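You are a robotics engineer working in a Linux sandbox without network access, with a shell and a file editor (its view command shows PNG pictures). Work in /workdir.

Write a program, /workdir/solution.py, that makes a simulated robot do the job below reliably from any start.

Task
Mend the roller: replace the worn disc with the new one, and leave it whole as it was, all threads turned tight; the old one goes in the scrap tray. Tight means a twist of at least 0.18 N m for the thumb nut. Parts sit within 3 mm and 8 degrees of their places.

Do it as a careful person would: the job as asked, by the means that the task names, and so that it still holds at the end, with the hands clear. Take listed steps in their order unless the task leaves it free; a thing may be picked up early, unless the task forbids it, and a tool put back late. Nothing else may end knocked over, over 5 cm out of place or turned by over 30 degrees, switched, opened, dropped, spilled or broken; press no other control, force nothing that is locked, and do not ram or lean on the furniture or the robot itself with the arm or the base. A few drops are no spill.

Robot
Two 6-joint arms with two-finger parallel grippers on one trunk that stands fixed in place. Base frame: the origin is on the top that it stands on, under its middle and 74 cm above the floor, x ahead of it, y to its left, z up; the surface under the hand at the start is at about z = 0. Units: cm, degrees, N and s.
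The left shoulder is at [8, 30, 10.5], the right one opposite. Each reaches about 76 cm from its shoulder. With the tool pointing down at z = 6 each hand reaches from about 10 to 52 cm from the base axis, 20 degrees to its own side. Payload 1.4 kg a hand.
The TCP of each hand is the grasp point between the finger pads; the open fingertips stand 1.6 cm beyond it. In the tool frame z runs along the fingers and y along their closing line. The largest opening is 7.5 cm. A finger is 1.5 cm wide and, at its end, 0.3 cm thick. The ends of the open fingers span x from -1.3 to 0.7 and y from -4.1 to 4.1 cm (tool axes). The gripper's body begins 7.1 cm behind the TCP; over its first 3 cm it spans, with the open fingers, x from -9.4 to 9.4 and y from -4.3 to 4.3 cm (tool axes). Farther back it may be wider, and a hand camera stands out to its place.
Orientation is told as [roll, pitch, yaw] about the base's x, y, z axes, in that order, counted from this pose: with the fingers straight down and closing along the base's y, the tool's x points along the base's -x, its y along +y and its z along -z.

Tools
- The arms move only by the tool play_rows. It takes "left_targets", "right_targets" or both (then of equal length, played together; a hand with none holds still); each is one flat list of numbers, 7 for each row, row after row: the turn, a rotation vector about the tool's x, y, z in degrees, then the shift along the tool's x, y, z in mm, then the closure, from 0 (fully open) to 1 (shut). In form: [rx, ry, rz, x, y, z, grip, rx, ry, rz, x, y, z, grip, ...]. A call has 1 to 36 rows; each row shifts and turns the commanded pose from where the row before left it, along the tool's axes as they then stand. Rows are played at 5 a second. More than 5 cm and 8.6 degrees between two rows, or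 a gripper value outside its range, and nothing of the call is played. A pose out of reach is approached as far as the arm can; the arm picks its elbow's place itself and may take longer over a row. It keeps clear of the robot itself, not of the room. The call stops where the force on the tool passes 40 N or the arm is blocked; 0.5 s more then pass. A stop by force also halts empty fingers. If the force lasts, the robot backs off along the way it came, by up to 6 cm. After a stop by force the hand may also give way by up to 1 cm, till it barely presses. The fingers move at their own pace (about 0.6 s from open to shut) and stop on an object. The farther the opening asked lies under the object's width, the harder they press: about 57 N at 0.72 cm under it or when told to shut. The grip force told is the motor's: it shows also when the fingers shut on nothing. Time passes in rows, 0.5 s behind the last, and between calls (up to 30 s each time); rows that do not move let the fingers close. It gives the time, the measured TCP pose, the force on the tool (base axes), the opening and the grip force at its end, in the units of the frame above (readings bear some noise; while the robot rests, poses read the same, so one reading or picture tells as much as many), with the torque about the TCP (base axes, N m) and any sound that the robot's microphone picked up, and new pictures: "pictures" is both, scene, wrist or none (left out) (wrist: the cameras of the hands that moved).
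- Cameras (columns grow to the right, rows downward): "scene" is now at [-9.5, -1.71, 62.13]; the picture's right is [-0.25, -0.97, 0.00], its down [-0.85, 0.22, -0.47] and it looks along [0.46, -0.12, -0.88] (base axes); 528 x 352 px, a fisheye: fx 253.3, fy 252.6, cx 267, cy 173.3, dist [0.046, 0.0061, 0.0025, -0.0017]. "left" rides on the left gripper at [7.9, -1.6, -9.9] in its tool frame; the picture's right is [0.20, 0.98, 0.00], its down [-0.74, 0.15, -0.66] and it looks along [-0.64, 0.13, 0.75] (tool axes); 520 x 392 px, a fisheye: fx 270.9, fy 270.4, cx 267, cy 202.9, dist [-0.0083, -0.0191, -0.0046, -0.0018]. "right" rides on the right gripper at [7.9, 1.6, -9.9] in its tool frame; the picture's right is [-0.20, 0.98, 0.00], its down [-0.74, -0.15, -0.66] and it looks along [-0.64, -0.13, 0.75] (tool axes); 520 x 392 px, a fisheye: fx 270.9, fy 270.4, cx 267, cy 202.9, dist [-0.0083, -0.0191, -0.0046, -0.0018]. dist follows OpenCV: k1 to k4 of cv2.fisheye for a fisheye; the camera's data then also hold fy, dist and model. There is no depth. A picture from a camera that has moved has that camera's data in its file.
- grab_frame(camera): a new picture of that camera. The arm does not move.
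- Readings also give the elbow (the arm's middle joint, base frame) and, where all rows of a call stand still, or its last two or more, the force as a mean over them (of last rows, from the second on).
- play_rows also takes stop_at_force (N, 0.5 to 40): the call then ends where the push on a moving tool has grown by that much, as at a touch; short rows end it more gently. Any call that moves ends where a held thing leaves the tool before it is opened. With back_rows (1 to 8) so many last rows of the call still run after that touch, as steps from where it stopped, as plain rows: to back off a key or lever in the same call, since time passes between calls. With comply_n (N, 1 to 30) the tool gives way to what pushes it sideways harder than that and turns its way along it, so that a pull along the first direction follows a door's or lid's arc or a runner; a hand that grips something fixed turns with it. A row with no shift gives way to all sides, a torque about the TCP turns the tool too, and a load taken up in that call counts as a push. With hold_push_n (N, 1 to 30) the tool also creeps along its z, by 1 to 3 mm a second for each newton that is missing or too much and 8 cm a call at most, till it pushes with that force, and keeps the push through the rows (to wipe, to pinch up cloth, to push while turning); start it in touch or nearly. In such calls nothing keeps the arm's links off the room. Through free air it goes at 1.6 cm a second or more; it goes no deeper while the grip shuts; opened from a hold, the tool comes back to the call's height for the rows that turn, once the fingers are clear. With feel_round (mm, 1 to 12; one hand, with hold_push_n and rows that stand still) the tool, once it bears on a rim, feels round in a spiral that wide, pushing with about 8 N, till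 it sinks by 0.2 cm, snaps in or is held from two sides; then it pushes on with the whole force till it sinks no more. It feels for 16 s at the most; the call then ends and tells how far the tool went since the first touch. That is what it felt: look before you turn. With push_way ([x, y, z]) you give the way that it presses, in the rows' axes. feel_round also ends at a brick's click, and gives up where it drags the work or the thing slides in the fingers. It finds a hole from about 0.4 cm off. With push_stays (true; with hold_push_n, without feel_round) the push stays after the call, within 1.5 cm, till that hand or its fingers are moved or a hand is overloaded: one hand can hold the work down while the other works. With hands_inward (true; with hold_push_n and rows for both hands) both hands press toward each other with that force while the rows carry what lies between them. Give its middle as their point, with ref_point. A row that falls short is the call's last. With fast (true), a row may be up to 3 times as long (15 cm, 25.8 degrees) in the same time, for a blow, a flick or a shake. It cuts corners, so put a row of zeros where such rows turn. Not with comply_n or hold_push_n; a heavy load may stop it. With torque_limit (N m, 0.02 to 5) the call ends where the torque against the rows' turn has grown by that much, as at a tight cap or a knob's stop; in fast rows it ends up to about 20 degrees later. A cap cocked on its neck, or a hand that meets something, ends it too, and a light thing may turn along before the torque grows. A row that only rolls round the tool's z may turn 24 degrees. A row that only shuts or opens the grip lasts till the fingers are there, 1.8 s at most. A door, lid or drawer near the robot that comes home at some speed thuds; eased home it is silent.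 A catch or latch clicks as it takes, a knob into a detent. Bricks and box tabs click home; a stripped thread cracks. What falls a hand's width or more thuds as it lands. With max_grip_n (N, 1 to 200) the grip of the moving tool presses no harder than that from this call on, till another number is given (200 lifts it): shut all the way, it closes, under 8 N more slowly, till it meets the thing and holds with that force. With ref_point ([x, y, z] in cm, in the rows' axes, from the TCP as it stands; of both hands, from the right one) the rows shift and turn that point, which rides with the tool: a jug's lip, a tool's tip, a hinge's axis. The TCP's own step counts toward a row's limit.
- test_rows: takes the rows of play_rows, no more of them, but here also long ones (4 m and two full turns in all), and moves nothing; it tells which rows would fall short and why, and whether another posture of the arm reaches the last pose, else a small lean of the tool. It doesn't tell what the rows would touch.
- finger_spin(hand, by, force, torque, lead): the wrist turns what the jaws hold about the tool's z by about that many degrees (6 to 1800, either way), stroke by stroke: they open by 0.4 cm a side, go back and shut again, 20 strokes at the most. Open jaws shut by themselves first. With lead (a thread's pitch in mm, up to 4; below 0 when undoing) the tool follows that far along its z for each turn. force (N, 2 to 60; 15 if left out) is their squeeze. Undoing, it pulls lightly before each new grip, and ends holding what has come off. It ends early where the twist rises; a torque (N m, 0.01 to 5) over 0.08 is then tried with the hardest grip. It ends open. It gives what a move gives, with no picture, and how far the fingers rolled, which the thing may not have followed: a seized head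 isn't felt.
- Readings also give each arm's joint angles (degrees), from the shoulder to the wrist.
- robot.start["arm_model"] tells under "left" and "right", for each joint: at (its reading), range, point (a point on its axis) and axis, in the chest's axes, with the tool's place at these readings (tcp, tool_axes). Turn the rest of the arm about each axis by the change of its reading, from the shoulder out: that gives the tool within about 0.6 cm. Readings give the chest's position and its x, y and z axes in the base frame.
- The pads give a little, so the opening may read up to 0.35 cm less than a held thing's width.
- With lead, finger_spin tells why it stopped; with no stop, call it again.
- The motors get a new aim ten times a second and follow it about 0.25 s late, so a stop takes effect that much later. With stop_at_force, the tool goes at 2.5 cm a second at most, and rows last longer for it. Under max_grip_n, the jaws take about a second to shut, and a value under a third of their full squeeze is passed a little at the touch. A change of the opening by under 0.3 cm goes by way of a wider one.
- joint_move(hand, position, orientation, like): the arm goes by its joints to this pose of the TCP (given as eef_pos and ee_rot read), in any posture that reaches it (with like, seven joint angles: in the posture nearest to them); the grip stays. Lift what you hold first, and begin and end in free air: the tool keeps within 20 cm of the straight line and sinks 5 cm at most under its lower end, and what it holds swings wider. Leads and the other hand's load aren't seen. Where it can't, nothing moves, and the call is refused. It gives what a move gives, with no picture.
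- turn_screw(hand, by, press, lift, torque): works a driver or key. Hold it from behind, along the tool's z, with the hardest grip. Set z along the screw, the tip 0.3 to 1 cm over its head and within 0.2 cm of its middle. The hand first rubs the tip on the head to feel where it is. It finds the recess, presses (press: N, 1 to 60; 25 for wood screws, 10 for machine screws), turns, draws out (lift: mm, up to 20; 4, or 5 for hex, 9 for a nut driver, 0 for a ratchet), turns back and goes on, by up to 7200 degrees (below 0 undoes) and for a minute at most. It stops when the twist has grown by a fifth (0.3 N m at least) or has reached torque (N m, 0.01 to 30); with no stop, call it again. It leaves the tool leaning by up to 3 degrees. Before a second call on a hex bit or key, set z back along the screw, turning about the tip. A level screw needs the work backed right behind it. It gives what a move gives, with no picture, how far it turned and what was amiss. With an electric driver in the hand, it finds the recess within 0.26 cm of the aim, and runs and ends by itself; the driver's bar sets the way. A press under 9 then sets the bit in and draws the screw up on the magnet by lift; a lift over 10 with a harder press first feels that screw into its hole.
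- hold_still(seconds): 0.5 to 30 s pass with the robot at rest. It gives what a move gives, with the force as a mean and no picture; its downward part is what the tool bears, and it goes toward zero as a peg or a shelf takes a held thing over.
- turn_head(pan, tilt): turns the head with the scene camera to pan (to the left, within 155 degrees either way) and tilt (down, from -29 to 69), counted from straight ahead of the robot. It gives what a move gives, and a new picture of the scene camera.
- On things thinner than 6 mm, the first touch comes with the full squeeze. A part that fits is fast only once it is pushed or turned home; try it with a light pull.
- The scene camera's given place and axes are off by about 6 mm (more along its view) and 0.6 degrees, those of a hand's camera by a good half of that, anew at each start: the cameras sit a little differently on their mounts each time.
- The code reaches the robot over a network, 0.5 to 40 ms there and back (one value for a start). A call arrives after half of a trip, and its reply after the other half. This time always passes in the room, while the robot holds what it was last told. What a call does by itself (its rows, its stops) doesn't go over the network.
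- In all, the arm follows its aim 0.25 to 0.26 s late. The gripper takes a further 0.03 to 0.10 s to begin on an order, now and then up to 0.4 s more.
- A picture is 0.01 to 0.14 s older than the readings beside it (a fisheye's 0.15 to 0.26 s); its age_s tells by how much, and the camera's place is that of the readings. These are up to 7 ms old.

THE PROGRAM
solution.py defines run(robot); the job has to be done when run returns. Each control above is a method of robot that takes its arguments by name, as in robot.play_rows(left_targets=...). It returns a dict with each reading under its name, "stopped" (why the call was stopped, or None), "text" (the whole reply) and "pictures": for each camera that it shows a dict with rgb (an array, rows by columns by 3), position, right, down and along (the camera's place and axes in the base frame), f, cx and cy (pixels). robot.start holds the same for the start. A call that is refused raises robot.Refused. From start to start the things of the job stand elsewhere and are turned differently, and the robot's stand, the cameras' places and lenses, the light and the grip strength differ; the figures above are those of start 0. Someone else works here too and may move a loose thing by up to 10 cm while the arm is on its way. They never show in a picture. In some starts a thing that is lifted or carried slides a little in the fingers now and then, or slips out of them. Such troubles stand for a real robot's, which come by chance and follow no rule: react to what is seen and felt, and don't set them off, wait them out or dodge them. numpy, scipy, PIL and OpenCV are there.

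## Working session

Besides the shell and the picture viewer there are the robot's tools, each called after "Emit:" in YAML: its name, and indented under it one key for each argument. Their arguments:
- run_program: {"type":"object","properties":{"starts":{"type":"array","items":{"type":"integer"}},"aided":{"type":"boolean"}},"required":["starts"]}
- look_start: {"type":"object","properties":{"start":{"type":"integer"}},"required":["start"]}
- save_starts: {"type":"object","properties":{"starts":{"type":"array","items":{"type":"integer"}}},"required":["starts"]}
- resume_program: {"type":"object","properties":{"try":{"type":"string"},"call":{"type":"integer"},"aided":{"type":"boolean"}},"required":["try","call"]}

Start 0 reads:
time: 0.0
left_eef_pos: [30.67, 29.7, 11.89]
left_ee_rot: [-0.2, 0.1, 0.0]
left_ft_force: [0.6, 0.0, 0.0]
left_wrist_torque: [0.0, 0.01, 0.0]
left_width: 7.51
left_grasp_force: 0.2
left_joint angles: [0.4, 4.1, 0.0, 101.7, 74.2, 89.8, 0.4]
left_elbow: [9.9, 30.01, 36.8]
right_eef_pos: [39.64, -29.68, 12.16]
right_ee_rot: [0.3, 1.6, 0.0]
right_ft_force: [0.2, 0.0, 0.4]
right_wrist_torque: [-0.01, 0.0, -0.02]
right_width: 7.51
right_grasp_force: 0.1
right_joint angles: [0.4, 25.9, 0.0, 73.7, 81.9, 89.7, 0.3]
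right_elbow: [19.48, -29.9, 34.28]
chest position: [-0.02, -0.0, 10.5]
chest axes: [[1.0, 0.0, 0.0], [0.0, 1.0, 0.0], [0.0, 0.0, 1.0]]
head pan, tilt: [-14.7, 61.9]
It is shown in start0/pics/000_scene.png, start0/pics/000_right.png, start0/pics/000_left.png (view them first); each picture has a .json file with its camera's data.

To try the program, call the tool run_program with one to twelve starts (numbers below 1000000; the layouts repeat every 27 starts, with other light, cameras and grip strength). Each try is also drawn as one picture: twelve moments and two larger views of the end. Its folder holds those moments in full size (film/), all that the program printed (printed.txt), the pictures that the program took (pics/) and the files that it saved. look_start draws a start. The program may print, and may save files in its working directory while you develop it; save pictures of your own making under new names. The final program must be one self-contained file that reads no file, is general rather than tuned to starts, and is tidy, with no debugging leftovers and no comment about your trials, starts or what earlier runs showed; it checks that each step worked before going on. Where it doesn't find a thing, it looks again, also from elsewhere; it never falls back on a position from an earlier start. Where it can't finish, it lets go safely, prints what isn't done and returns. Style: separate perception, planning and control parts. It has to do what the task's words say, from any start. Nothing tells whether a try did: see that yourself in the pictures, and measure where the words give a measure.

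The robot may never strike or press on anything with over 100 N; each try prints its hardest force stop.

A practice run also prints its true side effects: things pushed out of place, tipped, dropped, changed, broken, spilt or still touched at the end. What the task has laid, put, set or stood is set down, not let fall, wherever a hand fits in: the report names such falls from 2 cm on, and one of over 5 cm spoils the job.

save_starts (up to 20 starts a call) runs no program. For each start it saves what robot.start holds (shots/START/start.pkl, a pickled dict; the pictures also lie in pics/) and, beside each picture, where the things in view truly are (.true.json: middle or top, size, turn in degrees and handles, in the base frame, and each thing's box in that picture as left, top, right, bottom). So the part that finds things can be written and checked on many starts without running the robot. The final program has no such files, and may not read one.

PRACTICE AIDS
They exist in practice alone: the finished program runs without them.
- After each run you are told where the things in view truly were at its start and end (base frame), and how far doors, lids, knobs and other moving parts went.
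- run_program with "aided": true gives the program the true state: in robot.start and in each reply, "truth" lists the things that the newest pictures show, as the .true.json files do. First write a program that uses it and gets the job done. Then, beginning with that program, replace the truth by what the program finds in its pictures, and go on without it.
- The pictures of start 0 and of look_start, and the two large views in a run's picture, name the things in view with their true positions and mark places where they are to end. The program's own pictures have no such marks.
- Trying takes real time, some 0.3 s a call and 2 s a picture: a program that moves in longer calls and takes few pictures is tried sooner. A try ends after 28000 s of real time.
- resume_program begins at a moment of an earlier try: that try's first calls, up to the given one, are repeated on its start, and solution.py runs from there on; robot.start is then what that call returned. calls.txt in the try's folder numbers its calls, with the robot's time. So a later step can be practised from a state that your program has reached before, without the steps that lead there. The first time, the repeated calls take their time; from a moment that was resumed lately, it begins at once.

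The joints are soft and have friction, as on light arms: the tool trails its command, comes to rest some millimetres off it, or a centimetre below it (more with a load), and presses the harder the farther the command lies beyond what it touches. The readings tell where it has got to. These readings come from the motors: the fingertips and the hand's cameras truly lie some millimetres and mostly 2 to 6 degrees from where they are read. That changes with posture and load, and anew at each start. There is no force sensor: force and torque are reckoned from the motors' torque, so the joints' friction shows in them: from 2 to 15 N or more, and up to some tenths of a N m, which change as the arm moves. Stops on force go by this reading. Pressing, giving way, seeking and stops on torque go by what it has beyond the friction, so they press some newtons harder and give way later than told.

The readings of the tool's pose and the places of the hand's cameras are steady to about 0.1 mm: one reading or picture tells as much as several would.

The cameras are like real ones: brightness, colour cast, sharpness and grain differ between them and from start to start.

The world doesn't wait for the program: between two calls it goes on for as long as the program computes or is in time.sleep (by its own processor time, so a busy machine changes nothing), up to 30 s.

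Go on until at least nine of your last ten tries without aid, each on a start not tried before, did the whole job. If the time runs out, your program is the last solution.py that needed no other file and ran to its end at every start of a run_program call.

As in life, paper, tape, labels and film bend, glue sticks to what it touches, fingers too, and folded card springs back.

```bash
cd /workdir; ls -laR . | head -50; cat start0/pics/*.json; nproc; free -g; python3 -c "import cv2,scipy,numpy,sys;print(cv2.__version__,scipy.__version__,numpy.__version__,sys.version)"; pip list 2>/dev/null
```

```text
.:
total 16
drwxr-xr-x  4 agent agent 4096 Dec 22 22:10 .
drwxr-xr-x 22 root  root  4096 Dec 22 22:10 ..
drwxr-xr-x  2 agent agent 4096 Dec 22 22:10 pics
drwxr-xr-x  3 agent agent 4096 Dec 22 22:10 start0

./pics:
total 8
drwxr-xr-x 2 agent agent 4096 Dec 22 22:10 .
drwxr-xr-x 4 agent agent 4096 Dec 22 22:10 ..

./start0:
total 12
drwxr-xr-x 3 agent agent 4096 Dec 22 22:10 .
drwxr-xr-x 4 agent agent 4096 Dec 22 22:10 ..
drwxr-xr-x 2 agent agent 4096 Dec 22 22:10 pics

./start0/pics:
total 852
drwxr-xr-x 2 agent agent   4096 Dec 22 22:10 .
drwxr-xr-x 3 agent agent   4096 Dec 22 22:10 ..
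-rw-r--r-- 1 agent agent    272 Jan  1  1970 000_left.json
-rw-r--r-- 1 agent agent 293306 Jan  1  1970 000_left.png
-rw-r--r-- 1 agent agent    274 Jan  1  1970 000_right.json
-rw-r--r-- 1 agent agent 281397 Jan  1  1970 000_right.png
-rw-r--r-- 1 agent agent    269 Jan  1  1970 000_scene.json
-rw-r--r-- 1 agent agent 274016 Jan  1  1970 000_scene.png
{"position": [22.65, 28.14, 21.91], "right": [-0.2025, 0.9793, -0.0024], "down": [0.739, 0.1543, 0.6557], "along": [0.6425, 0.131, -0.755], "f": 270.9, "cx": 267.0, "cy": 202.9, "fy": 270.4, "dist": [-0.0083, -0.0191, -0.0046, -0.0018], "model": "fisheye", "age_s": 0.226}{"position": [32.01, -28.1, 22.37], "right": [0.203, 0.9792, 0.0013], "down": [0.7552, -0.1575, 0.6363], "along": [0.6233, -0.1282, -0.7714], "f": 270.9, "cx": 267.0, "cy": 202.9, "fy": 270.4, "dist": [-0.0083, -0.0191, -0.0046, -0.0018], "model": "fisheye", "age_s": 0.235}{"position": [-9.5, -1.71, 62.13], "right": [-0.2544, -0.9671, 0.0], "down": [-0.8531, 0.2244, -0.471], "along": [0.4555, -0.1198, -0.8821], "f": 253.3, "cx": 267.0, "cy": 173.3, "fy": 252.6, "dist": [0.046, 0.0061, 0.0025, -0.0017], "model": "fisheye", "age_s": 0.209}2
               total        used        free      shared  buff/cache   available
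Mem:               3           0           3           0           0           3
Swap:              0           0           0
4.12.0 1.16.1 2.3.5 3.13.15 (main, Aug  5 2026, 12:25:43) [GCC 15.3.0]
```

View /workdir/start0/pics/000_scene.png

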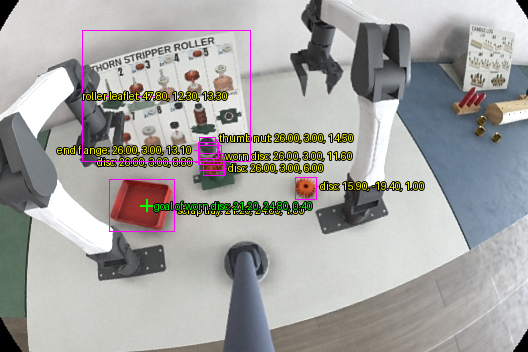

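View /workdir/start0/pics/000_right.png

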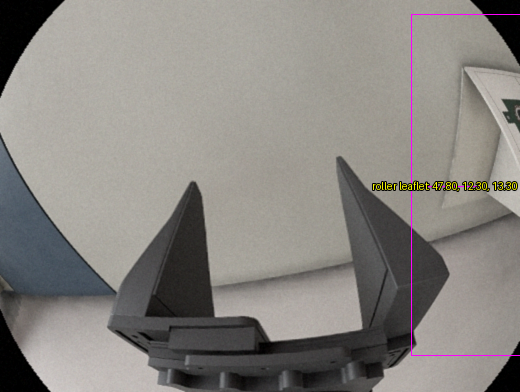

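View /workdir/start0/pics/000_left.png

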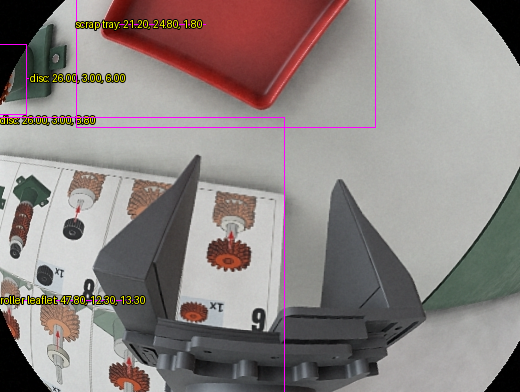

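Emit:
save_starts:
  starts: [0,1,2,3,4,5,6,7,8,9,10,11,12,13,14,15,16,17,18,19]

```text
shots/0: start.pkl, pics/000_scene.true.json, pics/000_right.true.json, pics/000_left.true.json
shots/1: start.pkl, pics/000_scene.true.json, pics/000_right.true.json, pics/000_left.true.json
shots/2: start.pkl, pics/000_scene.true.json, pics/000_right.true.json, pics/000_left.true.json
shots/3: start.pkl, pics/000_scene.true.json, pics/000_right.true.json, pics/000_left.true.json
shots/4: start.pkl, pics/000_scene.true.json, pics/000_right.true.json, pics/000_left.true.json
shots/5: start.pkl, pics/000_scene.true.json, pics/000_right.true.json, pics/000_left.true.json
shots/6: start.pkl, pics/000_scene.true.json, pics/000_right.true.json, pics/000_left.true.json
shots/7: start.pkl, pics/000_scene.true.json, pics/000_right.true.json, pics/000_left.true.json
shots/8: start.pkl, pics/000_scene.true.json, pics/000_right.true.json, pics/000_left.true.json
shots/9: start.pkl, pics/000_scene.true.json, pics/000_right.true.json, pics/000_left.true.json
shots/10: start.pkl, pics/000_scene.true.json, pics/000_right.true.json, pics/000_left.true.json
shots/11: start.pkl, pics/000_scene.true.json, pics/000_right.true.json, pics/000_left.true.json
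shots/12: start.pkl, pics/000_scene.true.json, pics/000_right.true.json, pics/000_left.true.json
shots/13: start.pkl, pics/000_scene.true.json, pics/000_right.true.json, pics/000_left.true.json
shots/14: start.pkl, pics/000_scene.true.json, pics/000_right.true.json, pics/000_left.true.json
shots/15: start.pkl, pics/000_scene.true.json, pics/000_right.true.json, pics/000_left.true.json
shots/16: start.pkl, pics/000_scene.true.json, pics/000_right.true.json, pics/000_left.true.json
shots/17: start.pkl, pics/000_scene.true.json, pics/000_right.true.json, pics/000_left.true.json
shots/18: start.pkl, pics/000_scene.true.json, pics/000_right.true.json, pics/000_left.true.json
shots/19: start.pkl, pics/000_scene.true.json, pics/000_right.true.json, pics/000_left.true.json
```

```bash
cd /workdir; ls -R shots/0; cat shots/0/pics/*scene.true.json; python3 -c "
import pickle
d=pickle.load(open('shots/0/start.pkl','rb'))
for k,v in d.items():
    if k=='pictures':
        for c,p in v.items(): print(c,{a:(b if a!='rgb' else b.shape) for a,b in p.items()})
    else: print(k,repr(v))
"
```

```text
shots/0:
pics
start.pkl

shots/0/pics:
000_left.json
000_left.png
000_left.true.json
000_right.json
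000_right.png
000_right.true.json
000_scene.json
000_scene.png
000_scene.true.json
{"time_s": 0.0, "things": [{"name": "disc", "centre": [26.0, 3.0, 6.0], "size": [5.5, 5.6, 2.0], "yaw": -90.0, "tilt": 0, "foot_top_z": [5.0, 7.0], "box": [203, 161, 224, 175]}, {"name": "disc", "centre": [26.0, 3.0, 8.8], "size": [5.5, 5.6, 2.0], "yaw": -90.0, "tilt": 0, "foot_top_z": [7.8, 9.8], "box": [199, 153, 223, 170]}, {"name": "disc", "centre": [15.9, -19.4, 1.0], "size": [5.5, 5.6, 2.0], "yaw": 29.0, "tilt": 0, "foot_top_z": [0.0, 2.0], "box": [295, 177, 316, 199]}, {"name": "end flange", "centre": [26.0, 3.0, 13.1], "size": [4.3, 4.3, 1.0], "yaw": -90.0, "tilt": 0, "foot_top_z": [12.6, 13.6], "box": [198, 142, 218, 158]}, {"name": "thumb nut", "centre": [26.0, 3.0, 14.5], "size": [3.3, 3.3, 1.8], "yaw": -90.0, "tilt": 0, "foot_top_z": [13.6, 15.4], "box": [199, 137, 215, 153]}, {"name": "worn disc", "centre": [26.0, 3.0, 11.6], "size": [5.5, 5.6, 2.0], "yaw": -90.0, "tilt": 0, "foot_top_z": [10.6, 12.6], "box": [198, 145, 221, 164]}, {"name": "roll scrap", "top": [21.2, 24.8, 0.4], "size": [14.4, 11.4], "yaw": -111.0}, {"name": "scrap tray", "centre": [21.2, 24.8, 1.8], "size": [15.0, 12.0, 3.5], "yaw": -111.0, "tilt": 0, "foot_top_z": [0.0, 3.5], "box": [109, 179, 174, 231]}, {"name": "roller leaflet", "centre": [47.8, 12.3, 13.3], "size": [42.0, 19.3, 26.5], "yaw": -91.0, "tilt": 0, "foot_top_z": [0.0, 26.5], "box": [82, 30, 250, 161]}]}stopped None
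text 'time: 0.0\nleft_eef_pos: [30.67, 29.7, 11.89]\nleft_ee_rot: [-0.2, 0.1, 0.0]\nleft_ft_force: [0.6, 0.0, 0.0]\nleft_wrist_torque: [0.0, 0.01, 0.0]\nleft_width: 7.51\nleft_grasp_force: 0.2\nleft_joint angles: [0.4, 4.1, 0.0, 101.7, 74.2, 89.8, 0.4]\nleft_elbow: [9.9, 30.01, 36.8]\nright_eef_pos: [39.64, -29.68, 12.16]\nright_ee_rot: [0.3, 1.6, 0.0]\nright_ft_force: [0.2, 0.0, 0.4]\nright_wrist_torque: [-0.01, 0.0, -0.02]\nright_width: 7.51\nright_grasp_force: 0.1\nright_joint angles: [0.4, 25.9, 0.0, 73.7, 81.9, 89.7, 0.3]\nright_elbow: [19.48, -29.9, 34.28]\nchest position: [-0.02, -0.0, 10.5]\nchest axes: [[1.0, 0.0, 0.0], [0.0, 1.0, 0.0], [0.0, 0.0, 1.0]]\nhead pan, tilt: [-14.7, 61.9]'
time 0.0
left_eef_pos [30.67, 29.7, 11.89]
left_ee_rot [-0.2, 0.1, 0.0]
left_ft_force [0.6, 0.0, 0.0]
left_wrist_torque [0.0, 0.01, 0.0]
left_width 7.51
left_grasp_force 0.2
left_joint angles [0.4, 4.1, 0.0, 101.7, 74.2, 89.8, 0.4]
left_elbow [9.9, 30.01, 36.8]
right_eef_pos [39.64, -29.68, 12.16]
right_ee_rot [0.3, 1.6, 0.0]
right_ft_force [0.2, 0.0, 0.4]
right_wrist_torque [-0.01, 0.0, -0.02]
right_width 7.51
right_grasp_force 0.1
right_joint angles [0.4, 25.9, 0.0, 73.7, 81.9, 89.7, 0.3]
right_elbow [19.48, -29.9, 34.28]
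chest position [-0.02, -0.0, 10.5]
chest axes [[1.0, 0.0, 0.0], [0.0, 1.0, 0.0], [0.0, 0.0, 1.0]]
head pan, tilt [-14.7, 61.9]
scene {'position': array([-9.5 , -1.71, 62.13]), 'right': array([-0.2544, -0.9671,  0.    ]), 'down': array([-0.8531,  0.2244, -0.471 ]), 'along': array([ 0.4555, -0.1198, -0.8821]), 'f': 253.3, 'cx': 267.0, 'cy': 173.3, 'fy': 252.6, 'dist': array([ 0.046 ,  0.0061,  0.0025, -0.0017]), 'model': 'fisheye', 'age_s': 0.209, 'rgb': (352, 528, 3)}
right {'position': array([ 32.01, -28.1 ,  22.37]), 'right': array([0.203 , 0.9792, 0.0013]), 'down': array([ 0.7552, -0.1575,  0.6363]), 'along': array([ 0.6233, -0.1282, -0.7714]), 'f': 270.9, 'cx': 267.0, 'cy': 202.9, 'fy': 270.4, 'dist': array([-0.0083, -0.0191, -0.0046, -0.0018]), 'model': 'fisheye', 'age_s': 0.235, 'rgb': (392, 520, 3)}
left {'position': array([22.65, 28.14, 21.91]), 'right': array([-0.2025,  0.9793, -0.0024]), 'down': array([0.739 , 0.1543, 0.6557]), 'along': array([ 0.6425,  0.131 , -0.755 ]), 'f': 270.9, 'cx': 267.0, 'cy': 202.9, 'fy': 270.4, 'dist': array([-0.0083, -0.0191, -0.0046, -0.0018]), 'model': 'fisheye', 'age_s': 0.226, 'rgb': (392, 520, 3)}
arm_model {'left': {'at': [0.45, 4.12, 0.0, 101.73, 74.24, 89.76, 0.44], 'range': [[-148.0, 173.0], [-88.0, 118.0], [0.0, 0.0], [2.0, 175.0], [-88.0, 88.0], [2.0, 178.0], [-118.0, 118.0]], 'point': [[6.0, 30.0, -4.09], [8.0, 29.98, 0.0], [8.0, 29.98, 0.0], [9.9, 29.97, 26.34], [35.1, 29.77, 25.41], [39.04, 29.74, 18.01], [35.09, 29.76, 14.48]], 'axis': [[0.0, 0.0, -1.0], [0.0078, 1.0, 0.0], [0.0, 0.0, 0.0], [0.0078, 1.0, 0.0], [0.0078, 1.0, 0.0], [1.0, -0.0078, -0.0016], [0.0016, 0.0041, 1.0]], 'slides': [False, False, False, False, False, False, False], 'tcp': [30.67, 29.7, 1.39], 'tool_axes': [[-1.0, 0.0001, 0.0016], [0.0001, 1.0, -0.0041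], [-0.0016, -0.0041, -1.0]]}, 'right': {'at': [0.36, 25.89, 0.0, 73.72, 81.94, 89.71, 0.33], 'range': [[-148.0, 173.0], [-88.0, 118.0], [0.0, 0.0], [2.0, 175.0], [-88.0, 88.0], [2.0, 178.0], [-118.0, 118.0]], 'point': [[6.0, -30.0, -4.09], [8.0, -29.98, 0.0], [8.0, -29.98, 0.0], [19.53, -29.91, 23.75], [44.68, -29.75, 25.58], [48.43, -29.73, 18.08], [44.39, -29.74, 14.65]], 'axis': [[0.0, 0.0, 1.0], [-0.0063, 1.0, 0.0], [0.0, 0.0, 0.0], [-0.0063, 1.0, 0.0], [-0.0063, 1.0, 0.0], [-0.9996, -0.0063, 0.027], [-0.0271, 0.005, -0.9996]], 'slides': [False, False, False, False, False, False, False], 'tcp': [39.64, -29.68, 1.68], 'tool_axes': [[-0.9996, -0.0006, 0.0271], [-0.0004, 1.0, 0.005], [-0.0271, 0.005, -0.9996]]}}
```

Emit:
save_starts:
  starts: [20,21,22,23,24,25,26,27,28,29,30,31,32,33,34,35,36,37,38,39]

```text
shots/20: start.pkl, pics/000_scene.true.json, pics/000_right.true.json, pics/000_left.true.json
shots/21: start.pkl, pics/000_scene.true.json, pics/000_right.true.json, pics/000_left.true.json
shots/22: start.pkl, pics/000_scene.true.json, pics/000_right.true.json, pics/000_left.true.json
shots/23: start.pkl, pics/000_scene.true.json, pics/000_right.true.json, pics/000_left.true.json
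shots/24: start.pkl, pics/000_scene.true.json, pics/000_right.true.json, pics/000_left.true.json
shots/25: start.pkl, pics/000_scene.true.json, pics/000_right.true.json, pics/000_left.true.json
shots/26: start.pkl, pics/000_scene.true.json, pics/000_right.true.json, pics/000_left.true.json
shots/27: start.pkl, pics/000_scene.true.json, pics/000_right.true.json, pics/000_left.true.json
shots/28: start.pkl, pics/000_scene.true.json, pics/000_right.true.json, pics/000_left.true.json
shots/29: start.pkl, pics/000_scene.true.json, pics/000_right.true.json, pics/000_left.true.json
shots/30: start.pkl, pics/000_scene.true.json, pics/000_right.true.json, pics/000_left.true.json
shots/31: start.pkl, pics/000_scene.true.json, pics/000_right.true.json, pics/000_left.true.json
shots/32: start.pkl, pics/000_scene.true.json, pics/000_right.true.json, pics/000_left.true.json
shots/33: start.pkl, pics/000_scene.true.json, pics/000_right.true.json, pics/000_left.true.json
shots/34: start.pkl, pics/000_scene.true.json, pics/000_right.true.json, pics/000_left.true.json
shots/35: start.pkl, pics/000_scene.true.json, pics/000_right.true.json, pics/000_left.true.json
shots/36: start.pkl, pics/000_scene.true.json, pics/000_right.true.json, pics/000_left.true.json
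shots/37: start.pkl, pics/000_scene.true.json, pics/000_right.true.json, pics/000_left.true.json
shots/38: start.pkl, pics/000_scene.true.json, pics/000_right.true.json, pics/000_left.true.json
shots/39: start.pkl, pics/000_scene.true.json, pics/000_right.true.json, pics/000_left.true.json
```

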